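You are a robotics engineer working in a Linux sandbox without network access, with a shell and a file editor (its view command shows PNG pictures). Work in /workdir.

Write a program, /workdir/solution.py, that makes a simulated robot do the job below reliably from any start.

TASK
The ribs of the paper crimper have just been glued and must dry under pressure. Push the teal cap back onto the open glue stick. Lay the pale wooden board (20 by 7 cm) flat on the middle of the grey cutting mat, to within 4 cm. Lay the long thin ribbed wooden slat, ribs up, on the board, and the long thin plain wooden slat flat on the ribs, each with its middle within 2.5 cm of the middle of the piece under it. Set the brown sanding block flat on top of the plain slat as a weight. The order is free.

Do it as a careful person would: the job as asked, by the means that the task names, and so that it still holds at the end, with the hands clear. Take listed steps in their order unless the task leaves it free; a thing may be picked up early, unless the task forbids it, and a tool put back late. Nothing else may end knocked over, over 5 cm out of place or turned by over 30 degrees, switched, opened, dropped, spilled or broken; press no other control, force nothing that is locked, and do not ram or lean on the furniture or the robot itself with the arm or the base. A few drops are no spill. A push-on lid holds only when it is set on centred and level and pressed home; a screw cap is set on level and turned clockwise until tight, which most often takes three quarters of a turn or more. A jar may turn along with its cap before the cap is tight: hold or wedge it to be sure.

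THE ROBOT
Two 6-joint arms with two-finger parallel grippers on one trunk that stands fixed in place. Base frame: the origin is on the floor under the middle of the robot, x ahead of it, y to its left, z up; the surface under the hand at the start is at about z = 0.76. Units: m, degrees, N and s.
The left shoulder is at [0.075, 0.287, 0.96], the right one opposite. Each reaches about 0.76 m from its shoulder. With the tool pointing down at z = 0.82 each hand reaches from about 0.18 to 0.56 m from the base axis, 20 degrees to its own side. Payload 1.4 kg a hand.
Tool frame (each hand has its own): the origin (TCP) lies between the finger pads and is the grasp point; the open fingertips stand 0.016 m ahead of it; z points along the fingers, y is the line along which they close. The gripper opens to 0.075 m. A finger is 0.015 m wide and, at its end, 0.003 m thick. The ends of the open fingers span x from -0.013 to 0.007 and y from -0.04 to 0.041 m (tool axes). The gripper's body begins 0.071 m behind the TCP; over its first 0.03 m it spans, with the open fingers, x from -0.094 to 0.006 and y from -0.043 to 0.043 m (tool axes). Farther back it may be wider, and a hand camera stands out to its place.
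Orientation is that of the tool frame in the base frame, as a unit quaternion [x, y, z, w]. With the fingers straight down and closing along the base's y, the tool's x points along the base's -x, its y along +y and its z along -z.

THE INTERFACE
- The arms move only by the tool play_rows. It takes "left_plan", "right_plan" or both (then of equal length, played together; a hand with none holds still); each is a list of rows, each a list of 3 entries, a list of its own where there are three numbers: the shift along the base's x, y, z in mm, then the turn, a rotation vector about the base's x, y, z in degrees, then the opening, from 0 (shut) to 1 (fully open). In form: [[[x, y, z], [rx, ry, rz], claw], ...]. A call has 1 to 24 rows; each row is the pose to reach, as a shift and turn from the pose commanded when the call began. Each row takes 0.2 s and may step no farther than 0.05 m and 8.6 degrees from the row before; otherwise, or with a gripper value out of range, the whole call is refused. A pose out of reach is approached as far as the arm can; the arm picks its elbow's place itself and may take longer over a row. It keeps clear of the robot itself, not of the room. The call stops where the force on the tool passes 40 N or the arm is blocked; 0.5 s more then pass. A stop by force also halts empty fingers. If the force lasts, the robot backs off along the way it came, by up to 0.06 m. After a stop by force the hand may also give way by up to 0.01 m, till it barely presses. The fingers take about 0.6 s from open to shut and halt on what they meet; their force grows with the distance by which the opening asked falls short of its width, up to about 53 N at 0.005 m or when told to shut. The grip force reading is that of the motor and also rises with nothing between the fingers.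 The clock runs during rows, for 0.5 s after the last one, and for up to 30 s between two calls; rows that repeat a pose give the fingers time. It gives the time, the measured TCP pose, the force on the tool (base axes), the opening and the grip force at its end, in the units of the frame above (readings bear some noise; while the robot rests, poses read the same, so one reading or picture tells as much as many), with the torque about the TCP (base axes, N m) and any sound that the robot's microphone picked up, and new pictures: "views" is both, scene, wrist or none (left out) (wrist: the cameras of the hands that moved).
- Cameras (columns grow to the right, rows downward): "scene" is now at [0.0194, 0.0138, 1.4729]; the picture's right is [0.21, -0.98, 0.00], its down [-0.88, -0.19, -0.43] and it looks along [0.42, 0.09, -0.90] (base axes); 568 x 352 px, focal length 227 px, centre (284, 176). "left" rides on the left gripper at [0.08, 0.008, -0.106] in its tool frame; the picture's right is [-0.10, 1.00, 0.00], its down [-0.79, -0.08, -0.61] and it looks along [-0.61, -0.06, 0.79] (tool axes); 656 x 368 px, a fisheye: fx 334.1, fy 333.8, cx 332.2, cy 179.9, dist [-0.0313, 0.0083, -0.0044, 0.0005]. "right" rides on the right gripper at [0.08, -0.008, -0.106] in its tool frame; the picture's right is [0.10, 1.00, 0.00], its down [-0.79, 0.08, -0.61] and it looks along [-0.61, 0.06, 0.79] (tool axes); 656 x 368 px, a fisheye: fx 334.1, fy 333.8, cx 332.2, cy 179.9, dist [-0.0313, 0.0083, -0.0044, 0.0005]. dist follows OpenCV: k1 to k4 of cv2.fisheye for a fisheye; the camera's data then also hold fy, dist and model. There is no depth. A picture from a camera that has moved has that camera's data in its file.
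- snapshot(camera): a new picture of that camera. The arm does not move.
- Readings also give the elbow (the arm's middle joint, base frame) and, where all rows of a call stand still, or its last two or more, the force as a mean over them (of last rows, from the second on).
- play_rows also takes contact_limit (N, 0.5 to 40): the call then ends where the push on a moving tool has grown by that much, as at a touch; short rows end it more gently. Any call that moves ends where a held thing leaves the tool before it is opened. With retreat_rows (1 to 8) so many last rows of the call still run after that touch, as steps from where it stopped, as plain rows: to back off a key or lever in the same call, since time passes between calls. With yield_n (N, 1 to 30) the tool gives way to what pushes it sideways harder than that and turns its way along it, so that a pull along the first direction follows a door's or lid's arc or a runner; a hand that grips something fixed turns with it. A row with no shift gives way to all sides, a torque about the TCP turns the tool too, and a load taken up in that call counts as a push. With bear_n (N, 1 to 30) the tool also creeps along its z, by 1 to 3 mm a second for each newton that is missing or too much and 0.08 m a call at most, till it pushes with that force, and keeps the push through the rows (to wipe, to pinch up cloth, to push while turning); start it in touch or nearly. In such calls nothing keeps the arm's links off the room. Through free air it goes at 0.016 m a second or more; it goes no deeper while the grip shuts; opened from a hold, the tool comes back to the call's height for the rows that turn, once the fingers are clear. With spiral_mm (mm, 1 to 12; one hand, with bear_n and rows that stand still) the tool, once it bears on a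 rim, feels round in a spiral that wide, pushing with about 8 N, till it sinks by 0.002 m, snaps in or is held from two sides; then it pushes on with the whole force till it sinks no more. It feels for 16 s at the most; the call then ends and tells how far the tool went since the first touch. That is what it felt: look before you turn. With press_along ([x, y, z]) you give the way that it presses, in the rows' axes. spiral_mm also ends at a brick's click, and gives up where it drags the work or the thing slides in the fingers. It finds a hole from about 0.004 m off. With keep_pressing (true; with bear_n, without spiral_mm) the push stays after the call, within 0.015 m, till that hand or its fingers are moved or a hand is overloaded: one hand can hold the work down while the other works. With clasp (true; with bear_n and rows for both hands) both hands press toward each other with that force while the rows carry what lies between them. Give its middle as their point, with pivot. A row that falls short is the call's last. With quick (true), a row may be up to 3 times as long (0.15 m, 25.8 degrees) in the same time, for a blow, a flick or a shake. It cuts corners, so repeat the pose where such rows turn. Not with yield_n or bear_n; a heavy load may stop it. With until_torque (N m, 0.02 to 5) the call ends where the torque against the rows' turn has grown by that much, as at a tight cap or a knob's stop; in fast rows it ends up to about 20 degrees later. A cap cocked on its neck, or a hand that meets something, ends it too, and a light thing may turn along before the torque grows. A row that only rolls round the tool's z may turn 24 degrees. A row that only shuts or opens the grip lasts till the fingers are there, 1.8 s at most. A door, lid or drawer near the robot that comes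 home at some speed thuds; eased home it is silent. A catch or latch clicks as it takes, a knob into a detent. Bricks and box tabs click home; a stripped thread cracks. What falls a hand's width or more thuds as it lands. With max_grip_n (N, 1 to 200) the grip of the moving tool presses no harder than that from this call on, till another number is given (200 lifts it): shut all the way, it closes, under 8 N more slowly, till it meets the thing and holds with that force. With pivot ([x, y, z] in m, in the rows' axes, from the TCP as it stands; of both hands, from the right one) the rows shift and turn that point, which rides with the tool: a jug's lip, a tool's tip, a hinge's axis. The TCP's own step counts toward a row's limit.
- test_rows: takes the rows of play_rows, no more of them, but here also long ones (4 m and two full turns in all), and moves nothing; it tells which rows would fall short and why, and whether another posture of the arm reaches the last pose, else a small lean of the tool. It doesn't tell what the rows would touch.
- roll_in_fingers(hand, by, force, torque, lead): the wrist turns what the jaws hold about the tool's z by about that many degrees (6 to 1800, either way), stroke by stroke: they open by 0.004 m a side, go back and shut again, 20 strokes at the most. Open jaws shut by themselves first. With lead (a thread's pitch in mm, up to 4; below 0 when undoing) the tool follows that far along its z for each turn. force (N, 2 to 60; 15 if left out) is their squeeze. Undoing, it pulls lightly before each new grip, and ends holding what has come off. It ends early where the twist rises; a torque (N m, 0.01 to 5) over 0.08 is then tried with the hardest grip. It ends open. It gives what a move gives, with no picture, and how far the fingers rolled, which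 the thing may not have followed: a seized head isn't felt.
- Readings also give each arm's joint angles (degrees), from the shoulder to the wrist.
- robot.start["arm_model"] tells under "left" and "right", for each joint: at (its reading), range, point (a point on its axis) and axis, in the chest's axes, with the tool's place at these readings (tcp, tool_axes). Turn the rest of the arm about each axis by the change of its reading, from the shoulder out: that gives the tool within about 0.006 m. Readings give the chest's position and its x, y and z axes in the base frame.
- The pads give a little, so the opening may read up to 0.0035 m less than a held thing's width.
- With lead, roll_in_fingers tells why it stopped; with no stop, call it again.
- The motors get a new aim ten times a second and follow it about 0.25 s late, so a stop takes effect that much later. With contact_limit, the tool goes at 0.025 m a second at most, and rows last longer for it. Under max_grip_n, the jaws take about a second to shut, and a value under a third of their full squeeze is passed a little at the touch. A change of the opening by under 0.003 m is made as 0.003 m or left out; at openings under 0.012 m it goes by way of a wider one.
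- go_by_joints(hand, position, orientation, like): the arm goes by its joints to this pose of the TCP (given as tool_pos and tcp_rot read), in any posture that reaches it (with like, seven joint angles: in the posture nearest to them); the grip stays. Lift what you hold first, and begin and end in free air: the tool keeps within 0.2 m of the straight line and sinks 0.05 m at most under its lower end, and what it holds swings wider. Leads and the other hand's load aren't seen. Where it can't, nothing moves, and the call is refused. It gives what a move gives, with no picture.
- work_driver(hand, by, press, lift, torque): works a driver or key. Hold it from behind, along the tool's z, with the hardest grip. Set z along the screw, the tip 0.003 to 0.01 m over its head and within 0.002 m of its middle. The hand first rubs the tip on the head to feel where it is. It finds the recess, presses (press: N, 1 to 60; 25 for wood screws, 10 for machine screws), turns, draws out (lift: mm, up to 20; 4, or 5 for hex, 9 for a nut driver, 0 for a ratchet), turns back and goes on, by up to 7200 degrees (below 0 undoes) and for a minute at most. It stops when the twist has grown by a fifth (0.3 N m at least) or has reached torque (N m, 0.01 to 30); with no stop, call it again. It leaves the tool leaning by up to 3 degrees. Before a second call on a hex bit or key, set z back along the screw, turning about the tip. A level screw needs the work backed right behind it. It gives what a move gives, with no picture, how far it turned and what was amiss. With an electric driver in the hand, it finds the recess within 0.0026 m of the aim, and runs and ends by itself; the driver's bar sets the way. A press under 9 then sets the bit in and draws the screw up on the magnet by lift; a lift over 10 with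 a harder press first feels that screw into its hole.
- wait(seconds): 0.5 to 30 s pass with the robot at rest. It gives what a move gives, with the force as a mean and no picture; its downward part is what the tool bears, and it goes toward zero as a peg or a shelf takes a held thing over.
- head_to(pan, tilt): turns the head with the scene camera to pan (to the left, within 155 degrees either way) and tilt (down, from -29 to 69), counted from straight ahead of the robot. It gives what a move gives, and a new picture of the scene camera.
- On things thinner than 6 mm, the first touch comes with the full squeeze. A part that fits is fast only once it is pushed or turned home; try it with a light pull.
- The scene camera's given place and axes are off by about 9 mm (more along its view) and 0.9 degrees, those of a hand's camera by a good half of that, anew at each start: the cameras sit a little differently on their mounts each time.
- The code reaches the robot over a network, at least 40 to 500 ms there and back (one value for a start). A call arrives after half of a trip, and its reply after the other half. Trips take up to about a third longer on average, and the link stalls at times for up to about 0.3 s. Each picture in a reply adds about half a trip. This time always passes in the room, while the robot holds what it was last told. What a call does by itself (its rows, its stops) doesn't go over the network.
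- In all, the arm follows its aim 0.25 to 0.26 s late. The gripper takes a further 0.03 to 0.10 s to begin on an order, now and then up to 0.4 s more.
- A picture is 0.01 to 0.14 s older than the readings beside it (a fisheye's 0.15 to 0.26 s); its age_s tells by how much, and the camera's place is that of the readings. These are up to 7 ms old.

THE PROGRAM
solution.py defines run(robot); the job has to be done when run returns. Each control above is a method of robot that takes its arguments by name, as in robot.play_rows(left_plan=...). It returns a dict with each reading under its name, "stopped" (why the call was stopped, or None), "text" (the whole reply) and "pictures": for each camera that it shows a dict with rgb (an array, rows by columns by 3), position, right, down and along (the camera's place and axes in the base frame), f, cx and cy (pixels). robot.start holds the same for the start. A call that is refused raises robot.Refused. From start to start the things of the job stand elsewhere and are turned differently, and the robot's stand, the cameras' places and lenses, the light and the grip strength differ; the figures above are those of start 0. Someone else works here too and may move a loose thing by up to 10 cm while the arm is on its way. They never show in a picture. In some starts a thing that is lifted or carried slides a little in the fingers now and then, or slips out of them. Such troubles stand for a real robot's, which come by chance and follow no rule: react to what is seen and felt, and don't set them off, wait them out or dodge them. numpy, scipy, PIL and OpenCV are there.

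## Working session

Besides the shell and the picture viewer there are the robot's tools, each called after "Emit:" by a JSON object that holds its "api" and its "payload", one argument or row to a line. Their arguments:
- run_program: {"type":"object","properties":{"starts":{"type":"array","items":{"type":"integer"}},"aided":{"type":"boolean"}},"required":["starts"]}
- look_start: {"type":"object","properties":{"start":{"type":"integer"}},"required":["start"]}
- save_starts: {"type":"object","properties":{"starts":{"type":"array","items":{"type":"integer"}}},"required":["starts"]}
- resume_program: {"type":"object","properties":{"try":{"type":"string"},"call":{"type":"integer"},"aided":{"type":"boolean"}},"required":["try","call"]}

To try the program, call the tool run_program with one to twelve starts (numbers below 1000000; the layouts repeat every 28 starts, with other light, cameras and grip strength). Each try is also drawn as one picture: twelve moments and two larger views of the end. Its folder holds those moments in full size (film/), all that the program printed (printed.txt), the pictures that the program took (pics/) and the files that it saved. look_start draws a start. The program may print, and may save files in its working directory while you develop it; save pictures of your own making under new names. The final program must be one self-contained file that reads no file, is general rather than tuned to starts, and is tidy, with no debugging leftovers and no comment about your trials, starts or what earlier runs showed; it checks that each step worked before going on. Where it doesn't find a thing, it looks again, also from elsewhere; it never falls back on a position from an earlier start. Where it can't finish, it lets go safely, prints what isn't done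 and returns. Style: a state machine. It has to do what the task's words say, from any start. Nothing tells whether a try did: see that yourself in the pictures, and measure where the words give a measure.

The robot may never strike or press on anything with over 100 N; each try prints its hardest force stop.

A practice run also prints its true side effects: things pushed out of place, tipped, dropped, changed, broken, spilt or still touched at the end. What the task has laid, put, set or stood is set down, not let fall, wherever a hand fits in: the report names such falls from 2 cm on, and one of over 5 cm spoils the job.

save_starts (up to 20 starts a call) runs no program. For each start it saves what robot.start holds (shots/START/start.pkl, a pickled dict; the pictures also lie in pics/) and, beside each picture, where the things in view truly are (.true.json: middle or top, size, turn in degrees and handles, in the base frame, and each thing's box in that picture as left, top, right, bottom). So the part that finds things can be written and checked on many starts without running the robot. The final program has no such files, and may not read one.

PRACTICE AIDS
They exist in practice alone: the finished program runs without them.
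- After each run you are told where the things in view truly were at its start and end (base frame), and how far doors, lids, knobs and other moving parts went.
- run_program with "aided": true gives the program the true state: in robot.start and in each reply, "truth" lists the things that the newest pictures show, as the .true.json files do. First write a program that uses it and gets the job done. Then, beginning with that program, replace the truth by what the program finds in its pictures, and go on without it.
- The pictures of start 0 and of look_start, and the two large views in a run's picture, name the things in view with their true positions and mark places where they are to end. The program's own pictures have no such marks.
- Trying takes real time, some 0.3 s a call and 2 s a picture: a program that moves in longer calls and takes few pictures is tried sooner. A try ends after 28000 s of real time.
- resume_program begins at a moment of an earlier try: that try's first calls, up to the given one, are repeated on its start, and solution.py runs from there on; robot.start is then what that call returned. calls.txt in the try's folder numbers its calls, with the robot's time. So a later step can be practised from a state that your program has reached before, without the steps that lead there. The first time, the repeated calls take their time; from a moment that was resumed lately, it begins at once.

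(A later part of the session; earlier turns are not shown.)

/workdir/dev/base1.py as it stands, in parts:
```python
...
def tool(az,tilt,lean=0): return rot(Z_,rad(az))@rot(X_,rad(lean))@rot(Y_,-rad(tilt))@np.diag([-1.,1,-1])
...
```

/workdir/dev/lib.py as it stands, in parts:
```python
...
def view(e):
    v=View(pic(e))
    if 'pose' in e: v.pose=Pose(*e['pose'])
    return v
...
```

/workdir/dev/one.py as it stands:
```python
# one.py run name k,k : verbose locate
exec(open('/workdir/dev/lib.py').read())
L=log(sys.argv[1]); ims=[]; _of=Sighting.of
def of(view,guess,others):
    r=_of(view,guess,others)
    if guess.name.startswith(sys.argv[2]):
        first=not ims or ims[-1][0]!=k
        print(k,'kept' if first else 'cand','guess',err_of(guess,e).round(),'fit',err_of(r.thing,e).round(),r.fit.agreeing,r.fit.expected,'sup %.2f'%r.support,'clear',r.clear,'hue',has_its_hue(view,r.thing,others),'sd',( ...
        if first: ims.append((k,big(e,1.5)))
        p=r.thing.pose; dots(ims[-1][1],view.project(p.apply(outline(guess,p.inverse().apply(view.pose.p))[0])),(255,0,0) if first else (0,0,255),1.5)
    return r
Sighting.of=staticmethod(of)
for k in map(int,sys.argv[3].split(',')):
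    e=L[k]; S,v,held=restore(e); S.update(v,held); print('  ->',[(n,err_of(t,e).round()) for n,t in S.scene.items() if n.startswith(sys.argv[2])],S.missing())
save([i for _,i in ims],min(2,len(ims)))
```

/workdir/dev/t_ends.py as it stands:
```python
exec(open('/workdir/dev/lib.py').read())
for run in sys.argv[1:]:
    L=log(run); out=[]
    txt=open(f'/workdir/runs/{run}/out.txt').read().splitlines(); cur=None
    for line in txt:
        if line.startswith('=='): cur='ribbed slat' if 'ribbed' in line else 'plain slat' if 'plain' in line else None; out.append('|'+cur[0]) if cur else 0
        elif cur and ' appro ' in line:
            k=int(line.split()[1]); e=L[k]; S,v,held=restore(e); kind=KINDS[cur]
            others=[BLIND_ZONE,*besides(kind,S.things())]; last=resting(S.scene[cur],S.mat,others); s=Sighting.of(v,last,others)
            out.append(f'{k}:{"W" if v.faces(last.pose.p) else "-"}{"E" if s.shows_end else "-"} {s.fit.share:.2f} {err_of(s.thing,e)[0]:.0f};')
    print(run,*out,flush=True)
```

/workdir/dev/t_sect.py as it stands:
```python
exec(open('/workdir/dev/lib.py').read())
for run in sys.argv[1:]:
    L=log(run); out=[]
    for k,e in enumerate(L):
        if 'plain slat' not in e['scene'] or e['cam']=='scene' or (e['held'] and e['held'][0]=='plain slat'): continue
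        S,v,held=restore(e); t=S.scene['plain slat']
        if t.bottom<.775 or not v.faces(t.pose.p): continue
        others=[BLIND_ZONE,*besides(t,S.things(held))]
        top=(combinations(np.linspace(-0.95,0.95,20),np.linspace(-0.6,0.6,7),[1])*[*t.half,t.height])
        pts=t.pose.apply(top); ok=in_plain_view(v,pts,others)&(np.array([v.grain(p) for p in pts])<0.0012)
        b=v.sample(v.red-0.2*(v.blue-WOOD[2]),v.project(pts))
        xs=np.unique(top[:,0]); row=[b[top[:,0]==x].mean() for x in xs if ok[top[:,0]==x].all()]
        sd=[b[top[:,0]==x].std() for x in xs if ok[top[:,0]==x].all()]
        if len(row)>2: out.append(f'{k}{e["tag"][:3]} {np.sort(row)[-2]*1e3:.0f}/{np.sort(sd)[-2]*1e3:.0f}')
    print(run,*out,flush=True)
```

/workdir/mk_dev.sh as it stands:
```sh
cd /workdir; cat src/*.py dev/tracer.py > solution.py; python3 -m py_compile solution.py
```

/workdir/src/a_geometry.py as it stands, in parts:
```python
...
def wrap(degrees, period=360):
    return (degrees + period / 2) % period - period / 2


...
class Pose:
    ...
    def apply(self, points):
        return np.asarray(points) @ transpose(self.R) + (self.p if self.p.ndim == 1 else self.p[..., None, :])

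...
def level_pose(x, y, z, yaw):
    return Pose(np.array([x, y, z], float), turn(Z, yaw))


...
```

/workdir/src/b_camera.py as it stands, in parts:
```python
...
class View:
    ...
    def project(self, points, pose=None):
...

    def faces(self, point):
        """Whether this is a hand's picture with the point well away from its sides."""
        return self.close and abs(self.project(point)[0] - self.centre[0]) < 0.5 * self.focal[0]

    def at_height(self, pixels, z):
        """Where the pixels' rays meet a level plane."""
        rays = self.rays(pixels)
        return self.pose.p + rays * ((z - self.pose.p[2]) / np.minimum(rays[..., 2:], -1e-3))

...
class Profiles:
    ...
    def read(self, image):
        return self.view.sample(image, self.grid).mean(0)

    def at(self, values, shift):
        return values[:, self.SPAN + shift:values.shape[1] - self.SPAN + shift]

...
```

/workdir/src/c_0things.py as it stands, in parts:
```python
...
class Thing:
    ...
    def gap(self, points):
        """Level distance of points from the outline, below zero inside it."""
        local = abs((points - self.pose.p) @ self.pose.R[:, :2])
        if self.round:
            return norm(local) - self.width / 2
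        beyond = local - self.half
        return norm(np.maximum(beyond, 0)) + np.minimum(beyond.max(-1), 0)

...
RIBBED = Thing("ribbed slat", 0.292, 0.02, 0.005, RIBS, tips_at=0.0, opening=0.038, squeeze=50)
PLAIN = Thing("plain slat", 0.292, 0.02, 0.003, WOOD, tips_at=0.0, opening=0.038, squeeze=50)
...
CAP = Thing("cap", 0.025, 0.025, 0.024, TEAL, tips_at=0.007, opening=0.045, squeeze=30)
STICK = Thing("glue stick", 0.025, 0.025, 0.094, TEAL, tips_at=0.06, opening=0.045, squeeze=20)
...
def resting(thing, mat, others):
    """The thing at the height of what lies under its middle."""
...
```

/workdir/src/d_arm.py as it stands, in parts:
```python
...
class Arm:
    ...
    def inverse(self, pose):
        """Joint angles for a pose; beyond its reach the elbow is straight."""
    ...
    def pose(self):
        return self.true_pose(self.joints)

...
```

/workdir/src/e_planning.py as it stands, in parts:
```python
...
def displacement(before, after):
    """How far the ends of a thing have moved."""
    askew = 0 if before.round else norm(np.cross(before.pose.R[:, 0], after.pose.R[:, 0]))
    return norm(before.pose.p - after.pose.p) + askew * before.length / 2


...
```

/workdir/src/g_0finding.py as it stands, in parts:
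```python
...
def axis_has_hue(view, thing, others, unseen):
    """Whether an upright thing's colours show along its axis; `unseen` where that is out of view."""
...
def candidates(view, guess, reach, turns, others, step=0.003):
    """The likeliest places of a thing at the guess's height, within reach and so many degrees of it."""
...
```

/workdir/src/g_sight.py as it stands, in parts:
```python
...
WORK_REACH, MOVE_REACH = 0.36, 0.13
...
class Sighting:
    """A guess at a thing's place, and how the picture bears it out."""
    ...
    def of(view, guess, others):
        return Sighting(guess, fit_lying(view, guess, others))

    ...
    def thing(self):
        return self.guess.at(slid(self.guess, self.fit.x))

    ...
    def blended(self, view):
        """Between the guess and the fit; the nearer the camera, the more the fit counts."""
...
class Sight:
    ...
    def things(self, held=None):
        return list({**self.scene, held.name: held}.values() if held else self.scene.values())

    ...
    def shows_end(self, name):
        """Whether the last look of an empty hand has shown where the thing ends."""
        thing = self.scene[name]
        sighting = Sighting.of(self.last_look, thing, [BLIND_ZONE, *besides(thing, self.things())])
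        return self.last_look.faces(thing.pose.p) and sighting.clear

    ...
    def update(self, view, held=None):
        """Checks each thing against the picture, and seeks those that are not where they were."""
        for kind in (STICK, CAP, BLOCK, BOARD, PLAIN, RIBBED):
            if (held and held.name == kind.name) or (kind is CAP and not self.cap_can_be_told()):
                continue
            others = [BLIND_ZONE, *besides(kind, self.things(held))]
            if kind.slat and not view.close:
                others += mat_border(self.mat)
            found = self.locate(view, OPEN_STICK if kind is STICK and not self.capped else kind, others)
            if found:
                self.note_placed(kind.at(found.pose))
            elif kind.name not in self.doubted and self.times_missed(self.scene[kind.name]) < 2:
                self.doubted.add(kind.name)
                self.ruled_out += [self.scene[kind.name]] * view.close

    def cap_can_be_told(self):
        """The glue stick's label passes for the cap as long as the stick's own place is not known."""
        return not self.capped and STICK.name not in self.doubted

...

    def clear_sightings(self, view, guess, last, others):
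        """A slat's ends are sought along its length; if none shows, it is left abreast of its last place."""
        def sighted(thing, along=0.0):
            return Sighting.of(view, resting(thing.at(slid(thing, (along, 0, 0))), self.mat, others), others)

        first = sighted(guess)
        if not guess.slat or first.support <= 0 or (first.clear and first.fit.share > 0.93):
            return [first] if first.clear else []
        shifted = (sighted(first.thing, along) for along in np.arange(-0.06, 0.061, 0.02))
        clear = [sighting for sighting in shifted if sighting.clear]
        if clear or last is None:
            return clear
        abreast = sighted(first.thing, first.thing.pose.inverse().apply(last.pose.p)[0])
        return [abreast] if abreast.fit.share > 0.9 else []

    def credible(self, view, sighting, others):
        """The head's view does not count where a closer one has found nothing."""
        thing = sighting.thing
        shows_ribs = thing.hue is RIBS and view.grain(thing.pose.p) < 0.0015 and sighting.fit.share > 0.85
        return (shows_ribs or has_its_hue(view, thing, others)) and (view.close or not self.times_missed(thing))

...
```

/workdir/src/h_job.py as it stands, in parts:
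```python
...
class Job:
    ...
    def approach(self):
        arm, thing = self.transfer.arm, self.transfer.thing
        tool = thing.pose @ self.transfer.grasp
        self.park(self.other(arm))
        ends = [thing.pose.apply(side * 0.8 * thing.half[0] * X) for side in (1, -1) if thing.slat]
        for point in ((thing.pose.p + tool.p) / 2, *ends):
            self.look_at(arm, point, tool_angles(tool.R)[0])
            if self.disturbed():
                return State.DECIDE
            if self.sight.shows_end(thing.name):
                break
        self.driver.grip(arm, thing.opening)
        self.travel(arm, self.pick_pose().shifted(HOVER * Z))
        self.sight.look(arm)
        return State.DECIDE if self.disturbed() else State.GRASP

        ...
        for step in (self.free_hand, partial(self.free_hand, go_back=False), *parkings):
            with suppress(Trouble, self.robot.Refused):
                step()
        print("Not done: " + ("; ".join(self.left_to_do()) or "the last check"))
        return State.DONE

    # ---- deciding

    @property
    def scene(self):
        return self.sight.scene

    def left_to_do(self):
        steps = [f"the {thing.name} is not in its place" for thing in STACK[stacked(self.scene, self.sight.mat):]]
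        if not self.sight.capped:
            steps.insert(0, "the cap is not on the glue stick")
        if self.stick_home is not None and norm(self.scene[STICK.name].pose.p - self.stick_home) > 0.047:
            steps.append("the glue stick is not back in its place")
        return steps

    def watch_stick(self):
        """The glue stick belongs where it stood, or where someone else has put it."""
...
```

View /tmp/m.png

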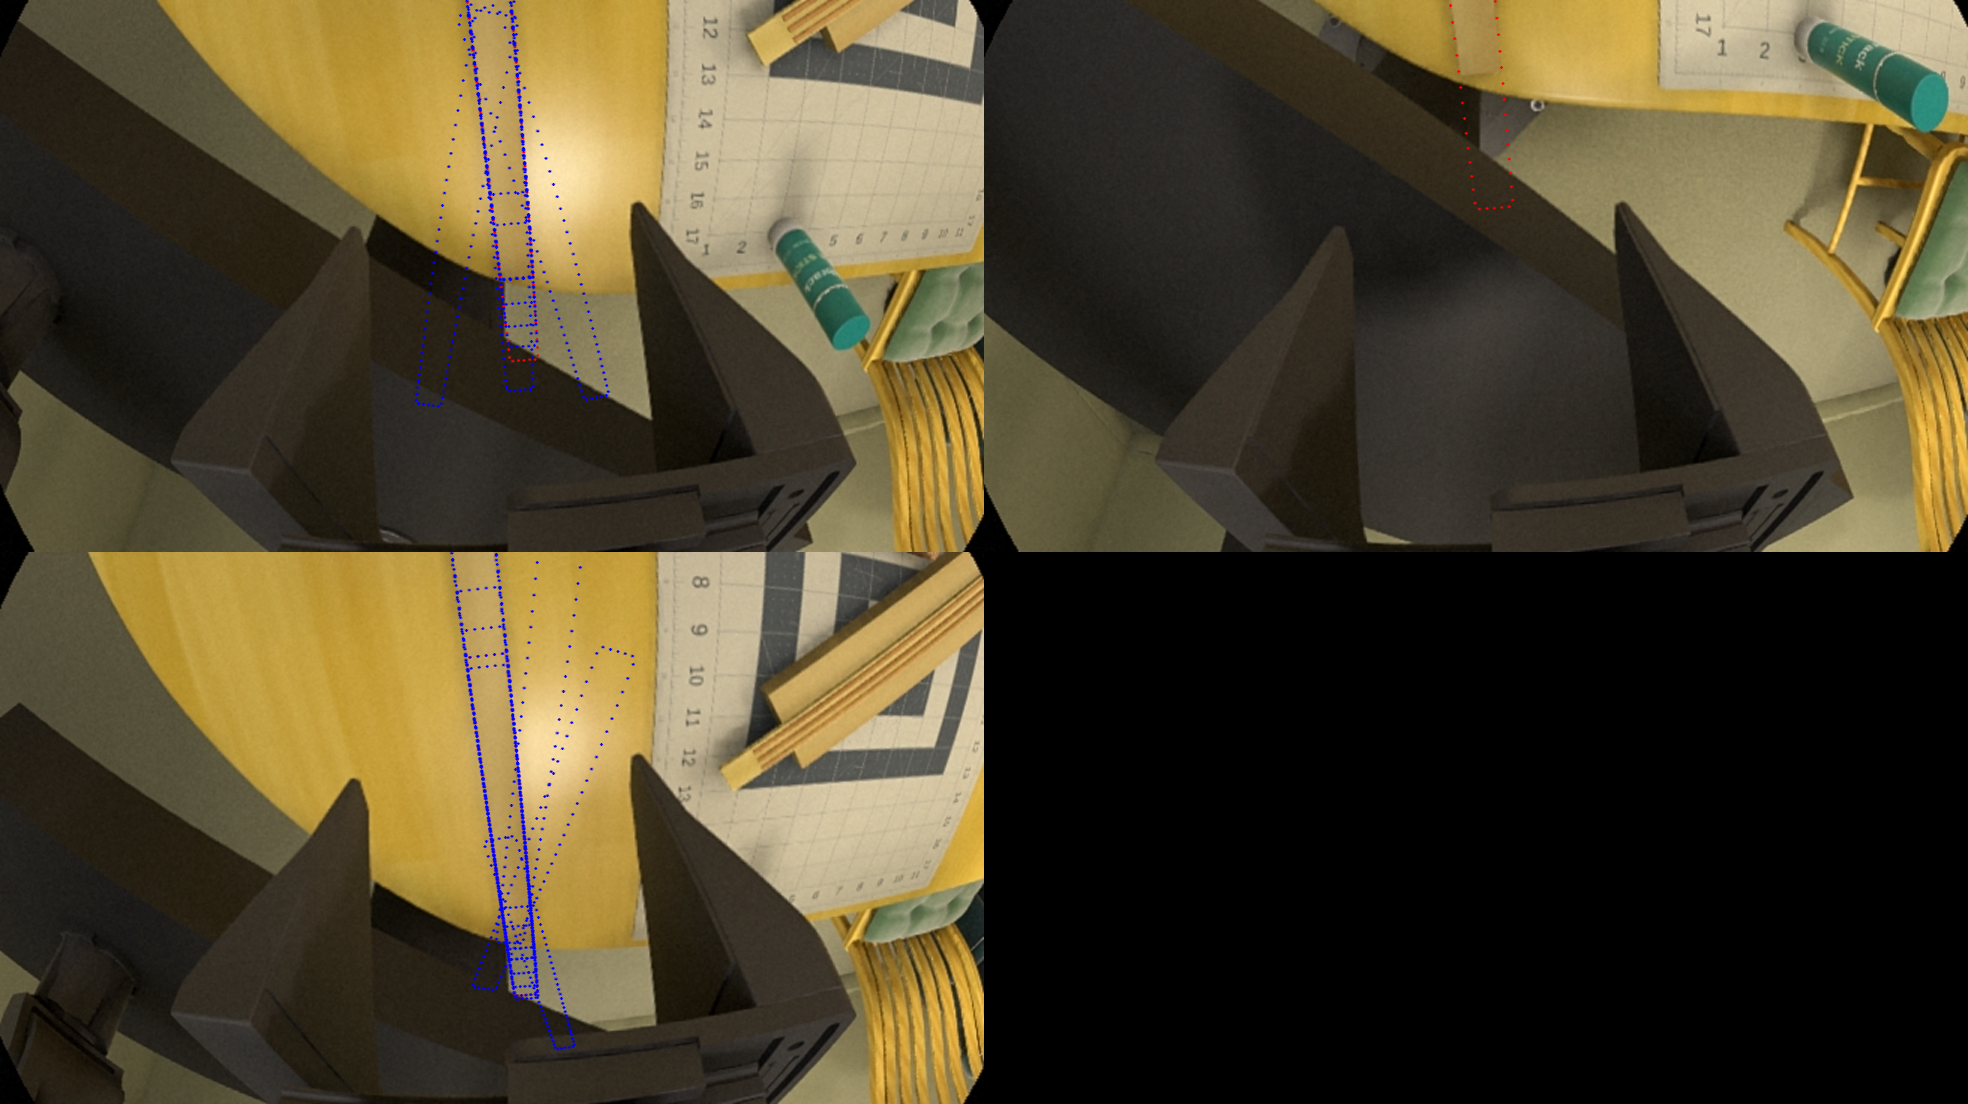

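```bash
cd /workdir; grep -n "faces(" src/*.py; python3 - <<'E'
p='/workdir/src/b_camera.py'; s=open(p).read()
old=s[s.index('    def faces(self, point):'):s.index('    def at_height')]
s=s.replace(old,'''    def faces(self, thing):
        """Whether this is a hand's picture with the thing well away from its sides, and not low across a flat one."""
        _, aside, height = thing.pose.inverse().apply(self.pose.p)
        central = abs(self.project(thing.pose.p)[0] - self.centre[0]) < 0.5 * self.focal[0]
        return self.close and central and not (thing.flat and abs(aside) > height)

''')
open(p,'w').write(s)
p='/workdir/src/c_0things.py'; s=open(p).read()
s=s.replace('''    @property
    def half(self):''','''    @property
    def flat(self):
        return self.height < 0.02

    @property
    def half(self):''')
open(p,'w').write(s)
p='/workdir/src/g_sight.py'; s=open(p).read()
s=s.replace("self.last_look.faces(thing.pose.p)","self.last_look.faces(thing)")
s=s.replace('''            if (held and held.name == kind.name) or (kind is CAP and not self.cap_can_be_told()):
                continue
''','''            if (held and held.name == kind.name) or not self.can_be_told(kind, held):
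                continue
''')
old=s[s.index('    def cap_can_be_told'):s.index('    def clear_sightings')]
new='''    def can_be_told(self, kind, held):
        """The label of a glue stick that is missing passes for the cap, and the plain slat may cover the ribs."""
        sure = {thing.name: thing for thing in self.things(held) if thing.name not in self.doubted}
        if kind is RIBBED and RIBBED.name in sure and PLAIN.name in sure:
            return displacement(sure[RIBBED.name], sure[PLAIN.name]) > 0.02
        return kind is not CAP or (STICK.name in sure and not self.capped)

    def locate(self, view, kind, others):
        """The thing where the picture shows it, or where it was if that can't be seen; None if it is gone."""
        known, sure = kind.name in self.scene, kind.name not in self.doubted
        last = resting(kind.at(self.scene[kind.name].pose), self.mat, others) if known else kind.at(self.mat)
        enough = 0.7 if kind is RIBBED else 1
        best = kept = Sighting.of(view, last, others)
        well_seen = view.faces(last)
        mere_glimpse = sure and kind.flat and view.close and not well_seen
        borne_out = kept.fit.share > 0.6
        if well_seen and not kind.round:
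            borne_out = kept.support > 1 and kept.fit.share > 0.93 and kept.shows_end
        if not (sure and borne_out):
            guesses = candidates(view, last, MOVE_REACH, 20, others)
            if not sure:
                guesses += candidates(view, kind.at(self.mat), WORK_REACH, 90, others)
            least = max(1.6 if kind.round else enough, 1.05 * kept.support + 0.2) if sure else enough
            for guess in (guess for guess in guesses if view.faces(guess) or not mere_glimpse):
                for sighting in self.clear_sightings(view, guess, last if sure else None, others):
                    if sighting.support > least and self.credible(view, sighting, others):
                        best, least = sighting, sighting.support
        if best is not kept:
            turned = 0 if kind.round else wrap(best.thing.pose.yaw - last.pose.yaw, 180)
            return kind.at(level_pose(*best.thing.pose.p, last.pose.yaw + turned))
        if kind is CAP and self.scene[STICK.name].gap(last.pose.p) < 0.008:
            return None
        refuted = kept.support < -0.5 and kept.fit.share < 0.35 and not mere_glimpse
        if refuted and not (kind.round and axis_has_hue(view, last, others, unseen=True)):
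            return None
        if not (sure or known and kept.support > enough and kept.clear and self.credible(view, kept, others)):
            return None
        return kept.blended(view) if well_seen and kept.fit.share > 0.55 and kept.fit.agreeing >= 12 else last

'''
s=s.replace(old,new)
open(p,'w').write(s)
p='/workdir/src/h_job.py'; s=open(p).read()
s=s.replace('''        ends = [thing.pose.apply(side * 0.8 * thing.half[0] * X) for side in (1, -1) if thing.slat]
        for point in ((thing.pose.p + tool.p) / 2, *ends):
''','''        past_end = 0.62 * thing.length * thing.pose.R[:, 0] * np.sign(thing.pose.R[0, 0])
        for point in [(thing.pose.p + tool.p) / 2] + [thing.pose.p + past_end, thing.pose.p - past_end] * thing.slat:
''')
open(p,'w').write(s)
E
sed -i 's/v.faces(last.pose.p)/v.faces(last)/; s/v.faces(t.pose.p)/v.faces(t)/' dev/t_ends.py dev/t_sect.py
(python3 dev/t_update.py $(cd runs; ls -d 038_*) > /tmp/upd_a.txt 2>&1) & python3 dev/t_update.py $(cd runs; ls -d 039_* 034_*) > /tmp/upd_b.txt 2>&1; wait; cat /tmp/upd_a.txt /tmp/upd_b.txt | cut -c1-300
```

```text
src/b_camera.py:65:    def faces(self, point):
src/g_sight.py:131:        return self.last_look.faces(thing.pose.p) and sighting.clear
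src/g_sight.py:172:        well_seen = view.faces(last.pose.p)
038_start137 56 
038_start138 61 
038_start139 59 
038_start140 55 
038_start141 50 10l plain  SPOILT [ 1. -8. -1. -1.  0.]; 11l plain  fixed
038_start142 52 1s ribbed SPOILT [22.  2.  0. -0.  0.]; 4r ribbed fixed; 5l plain  SPOILT [ -1. -19.  -1.  -0.   0.]; 6r plain  fixed
038_start143 60 
038_start144 51 
038_start155 52 23r ribbed fixed
038_start156 60 
038_start162 49 
038_start164 47 
034_start125 65 33r ribbed fixed
034_start127 49 1r ribbed SPOILT [22. -0.  0. -0.  0.]; 13r ribbed fixed
034_start128 60 
034_start134 78 39l plain  fixed; 47l board fixed; 47l ribbed fixed
034_start135 54 
039_start139 62 29r ribbed fixed; 40l plain  fixed
039_start145 60 24r ribbed fixed; 26r ribbed fixed; 38l plain  fixed
039_start146 53 21r ribbed fixed; 32r plain  fixed
039_start147 100 11r plain  SPOILT [-13.  -0.  -1.   0.   0.]; 15r plain  fixed; 24r ribbed fixed; 37l plain  fixed
039_start148 77 21l sandin fixed; 38r ribbed fixed; 50l plain  fixed
039_start149 57 22r ribbed fixed; 36l plain  doubted(right)
039_start150 53 20r ribbed fixed; 23r ribbed fixed; 33l plain  fixed
039_start151 52 13r board fixed; 22r ribbed fixed; 33r plain  fixed
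```

```bash
cd /workdir; sed -n '/== plain/,$p' runs/034_start134/out.txt | cut -c1-190 | head -40; python3 dev/one.py 038_start142 plain 5 | cut -c1-200;  python3 dev/one.py 038_start141 plain 10 | cut -c1-200
```

```text
== plain slat left tilt 20 lean 0 off -4 cost 0.4 [0.379 0.197 0.76 ] -135 -> [ 0.488 -0.02   0.779] -160 10s t=276 call 129
   look 29 l appro 268/274 j1.2 *plain [-0.6 -0.8 -0.5  0.   0. ] 
   look 30 l appro 135/136 j2.7 *plain [-0.1 -0.9 -0.5 -0.1  0. ] 
   touch [-0.2  1.1 -0.2] aim depth -7.9 F [-2.   1.1  5.3]
   look 31 l grasp 128/129 j0.4 *plain [ 0.3 -1.3 -0.7  0.1  1. ] op18.2 
   look 32 l carry 86/87 j2.7 *plain [ 0.4 -0.9 -1.1  0.2  1. ] op18.2 
   look 33 l carry 51/61 j1.4 *plain [ 0.6 -0.8 -0.6  0.1  1. ] op18.2 
   look 34 l carry 94/94 j2.2 *plain [ 0.4 -0.2 -0.9 -0.4  1. ] op18.2 
   look 35 l carry 164/166 j0.8 *plain [ 0.7  0.  -1.   0.   1. ] op18.2 
   look 36 l carry 265/265 j1.5 *plain [ 0.6 -0.1 -1.3 -0.1  1. ] op18.2 
   look 37 l set_d 266/266 j1.4 *plain [ 1.  -0.8 -2.  -0.1  1. ] op18.2 
   touch [-0.9  1.8  0. ] tips 1.6 F [-3.   1.9 -0.2]
   look 38 l relea 270/270 j1.4 *plain [ 3.4 -8.3  2.5 -0.9 15. ] ribbed[-0.  7.  0. -1.  0.] 
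   look 39 l relea 336/350 j0.6 ~plain 11 *plain [-1.9 -0.9  2.5 -0.3 15. ] ~ribbed10 
   placed (target-true) [ 3.4 -8.3  2.5 -0.9 15. ]
== plain slat right tilt 14 lean 0 off -18 cost 0.1 [ 0.48  -0.015  0.779] -159 -> [ 0.491 -0.027  0.779] -159 4s t=381 call 180
   look 40 r appro 280/294 j0.3 *plain [-1.9 -0.9 -2.5 -0.3 15. ] 
   look 41 r appro 242/249 j0.5 *plain [-1.9 -0.9 -2.5 -0.3 15. ] 
   touch [ 0.5 -0.   3.9] aim depth -16.1 F [-3.1 -1.9  6.2]
!! grasp Trouble('the plain slat is not held: the fingers are 2 mm apart') call 196
   look 42 s surve  board[-2. 11.  0.  0.  0.] plain [-6.  9. -1. -1.  0.] ribbed[-3. 13.  0. -1.  0.] ['plain slat']
   look 43 s surve  board[-2. 11.  0.  0.  0.] plain [-6.  9. -1. -1.  0.] ribbed[-3. 13.  0. -1.  0.] ['plain slat']
   look 44 s surve  board[-2. 11.  0.  0.  0.] plain [-6.  9. -1. -1.  0.] ribbed[-3. 13.  0. -1.  0.] ['plain slat']
   look 45 s surve  board[-2. 11.  0.  0.  0.] plain [-6.  9. -1. -1.  0.] ribbed[-3. 13.  0. -1.  0.] ['plain slat']
   look 46 s surve  board[-2. 11.  0.  0.  0.] plain [-6.  9. -1. -1.  0.] ribbed[-3. 13.  0. -1.  0.] ['plain slat']
   look 47 l searc 301/327 j2.0 ~board11 plain [-6.  9. -1. -1.  0.] ~ribbed15 ['plain slat']
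   look 48 r searc 291/307 j0.7 plain [-6.  9. -1. -1.  0.] ['plain slat']
   look 49 l searc 305/314 j1.5 plain [-6.  9. -1. -1.  0.] ['plain slat']
   look 50 r searc 272/279 j0.6 plain [-6.  9. -1. -1.  0.] ['plain slat']
   look 51 l searc 312/322 j1.5 plain [-6.  9. -1. -1.  0.] ['plain slat']
   look 52 r searc 232/233 j2.8 plain [-6.  9. -1. -1.  0.] ['plain slat']
   look 53 l searc 198/209 j1.4 plain [-6.  9. -1. -1.  0.] ['plain slat']
   look 54 l searc 246/246 j1.6 plain [-6.  9. -1. -1.  0.] ['plain slat']
   look 55 l searc 295/295 j0.7 plain [-6.  9. -1. -1.  0.] ['plain slat']
   look 56 l searc 159/165 j0.7 plain [-6.  9. -1. -1.  0.] ['plain slat']
   look 57 r searc 267/284 j0.8 plain [-6.  9. -1. -1.  0.] ['plain slat']
   look 58 r searc 174/177 j2.5 plain [-6.  9. -1. -1.  0.] ['plain slat']
   look 59 r searc 311/312 j2.2 plain [-6.  9. -1. -1.  0.] ['plain slat']
!! search Trouble('not found: plain slat') call 265
   look 60 s surve  plain [-6.  9. -1. -1.  0.] ['plain slat']
5 kept guess [-0. -0. -1. -0.  0.] fit [ -1. -19.  -1.  -0.   0.] 43 57 sup 1.02 clear False hue True sd [423.6   1. ]
5 cand guess [ 9. -9. -1.  5.  0.] fit [  6. -19.  -1.  -0.   0.] 43 57 sup 1.02 clear False hue True sd [467.2  42.6]
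5 cand guess [-54. -19.   1.  -0.   0.] fit [-59. -18.   1.  -0.   0.] 39 54 sup 0.84 clear False hue True sd [1.3 0.2]
5 cand guess [-34. -19.   1.  -0.   0.] fit [-58. -18.   1.  -0.   0.] 39 54 sup 0.84 clear False hue True sd [1.7 0.2]
5 cand guess [-14. -19.   1.  -0.   0.] fit [-14. -18.   1.  -0.   0.] 43 57 sup 1.02 clear False hue True sd [439.7   1. ]
5 cand guess [  6. -19.   1.  -0.   0.] fit [  6. -18.   1.  -0.   0.] 44 57 sup 1.09 clear False hue True sd [449.3   1.1]
5 cand guess [ 26. -19.   1.  -0.   0.] fit [ 37. -18.   1.  -0.   0.] 46 60 sup 1.12 clear True hue True sd [1.6 0.2]
5 cand guess [ 46. -19.   1.  -0.   0.] fit [ 46. -18.   1.  -0.   0.] 43 60 sup 0.91 clear False hue True sd [512.3   0.6]
5 cand guess [ 66. -19.   1.  -0.   0.] fit [ 66. -18.   1.  -0.   0.] 45 62 sup 0.98 clear False hue True sd [537.1   0.5]
5 cand guess [ 77. -21.   1.  19.   0.] fit [ 77. -20.   1.  19.   0.] 5 65 sup -1.93 clear False hue True sd [760.8   8.8]
  -> [('plain slat', array([ -1., -19.,  -1.,  -0.,   0.]))] []
10 kept guess [ 1.  0. -1. -0.  0.] fit [ 1. -8. -1. -1.  0.] 15 21 sup 0.32 clear False hue True sd [1.1 1.3]
10 cand guess [  7. -21.   1.   8.   0.] fit [  0. -20.   1.   9.   0.] 13 29 sup -0.11 clear False hue True sd [1.  1.7]
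  -> [('plain slat', array([ 1., -8., -1., -1.,  0.]))] []
```

```bash
cd /workdir; sh mk_dev.sh; awk 'length>120' src/*.py
```

```text
(no output)
```

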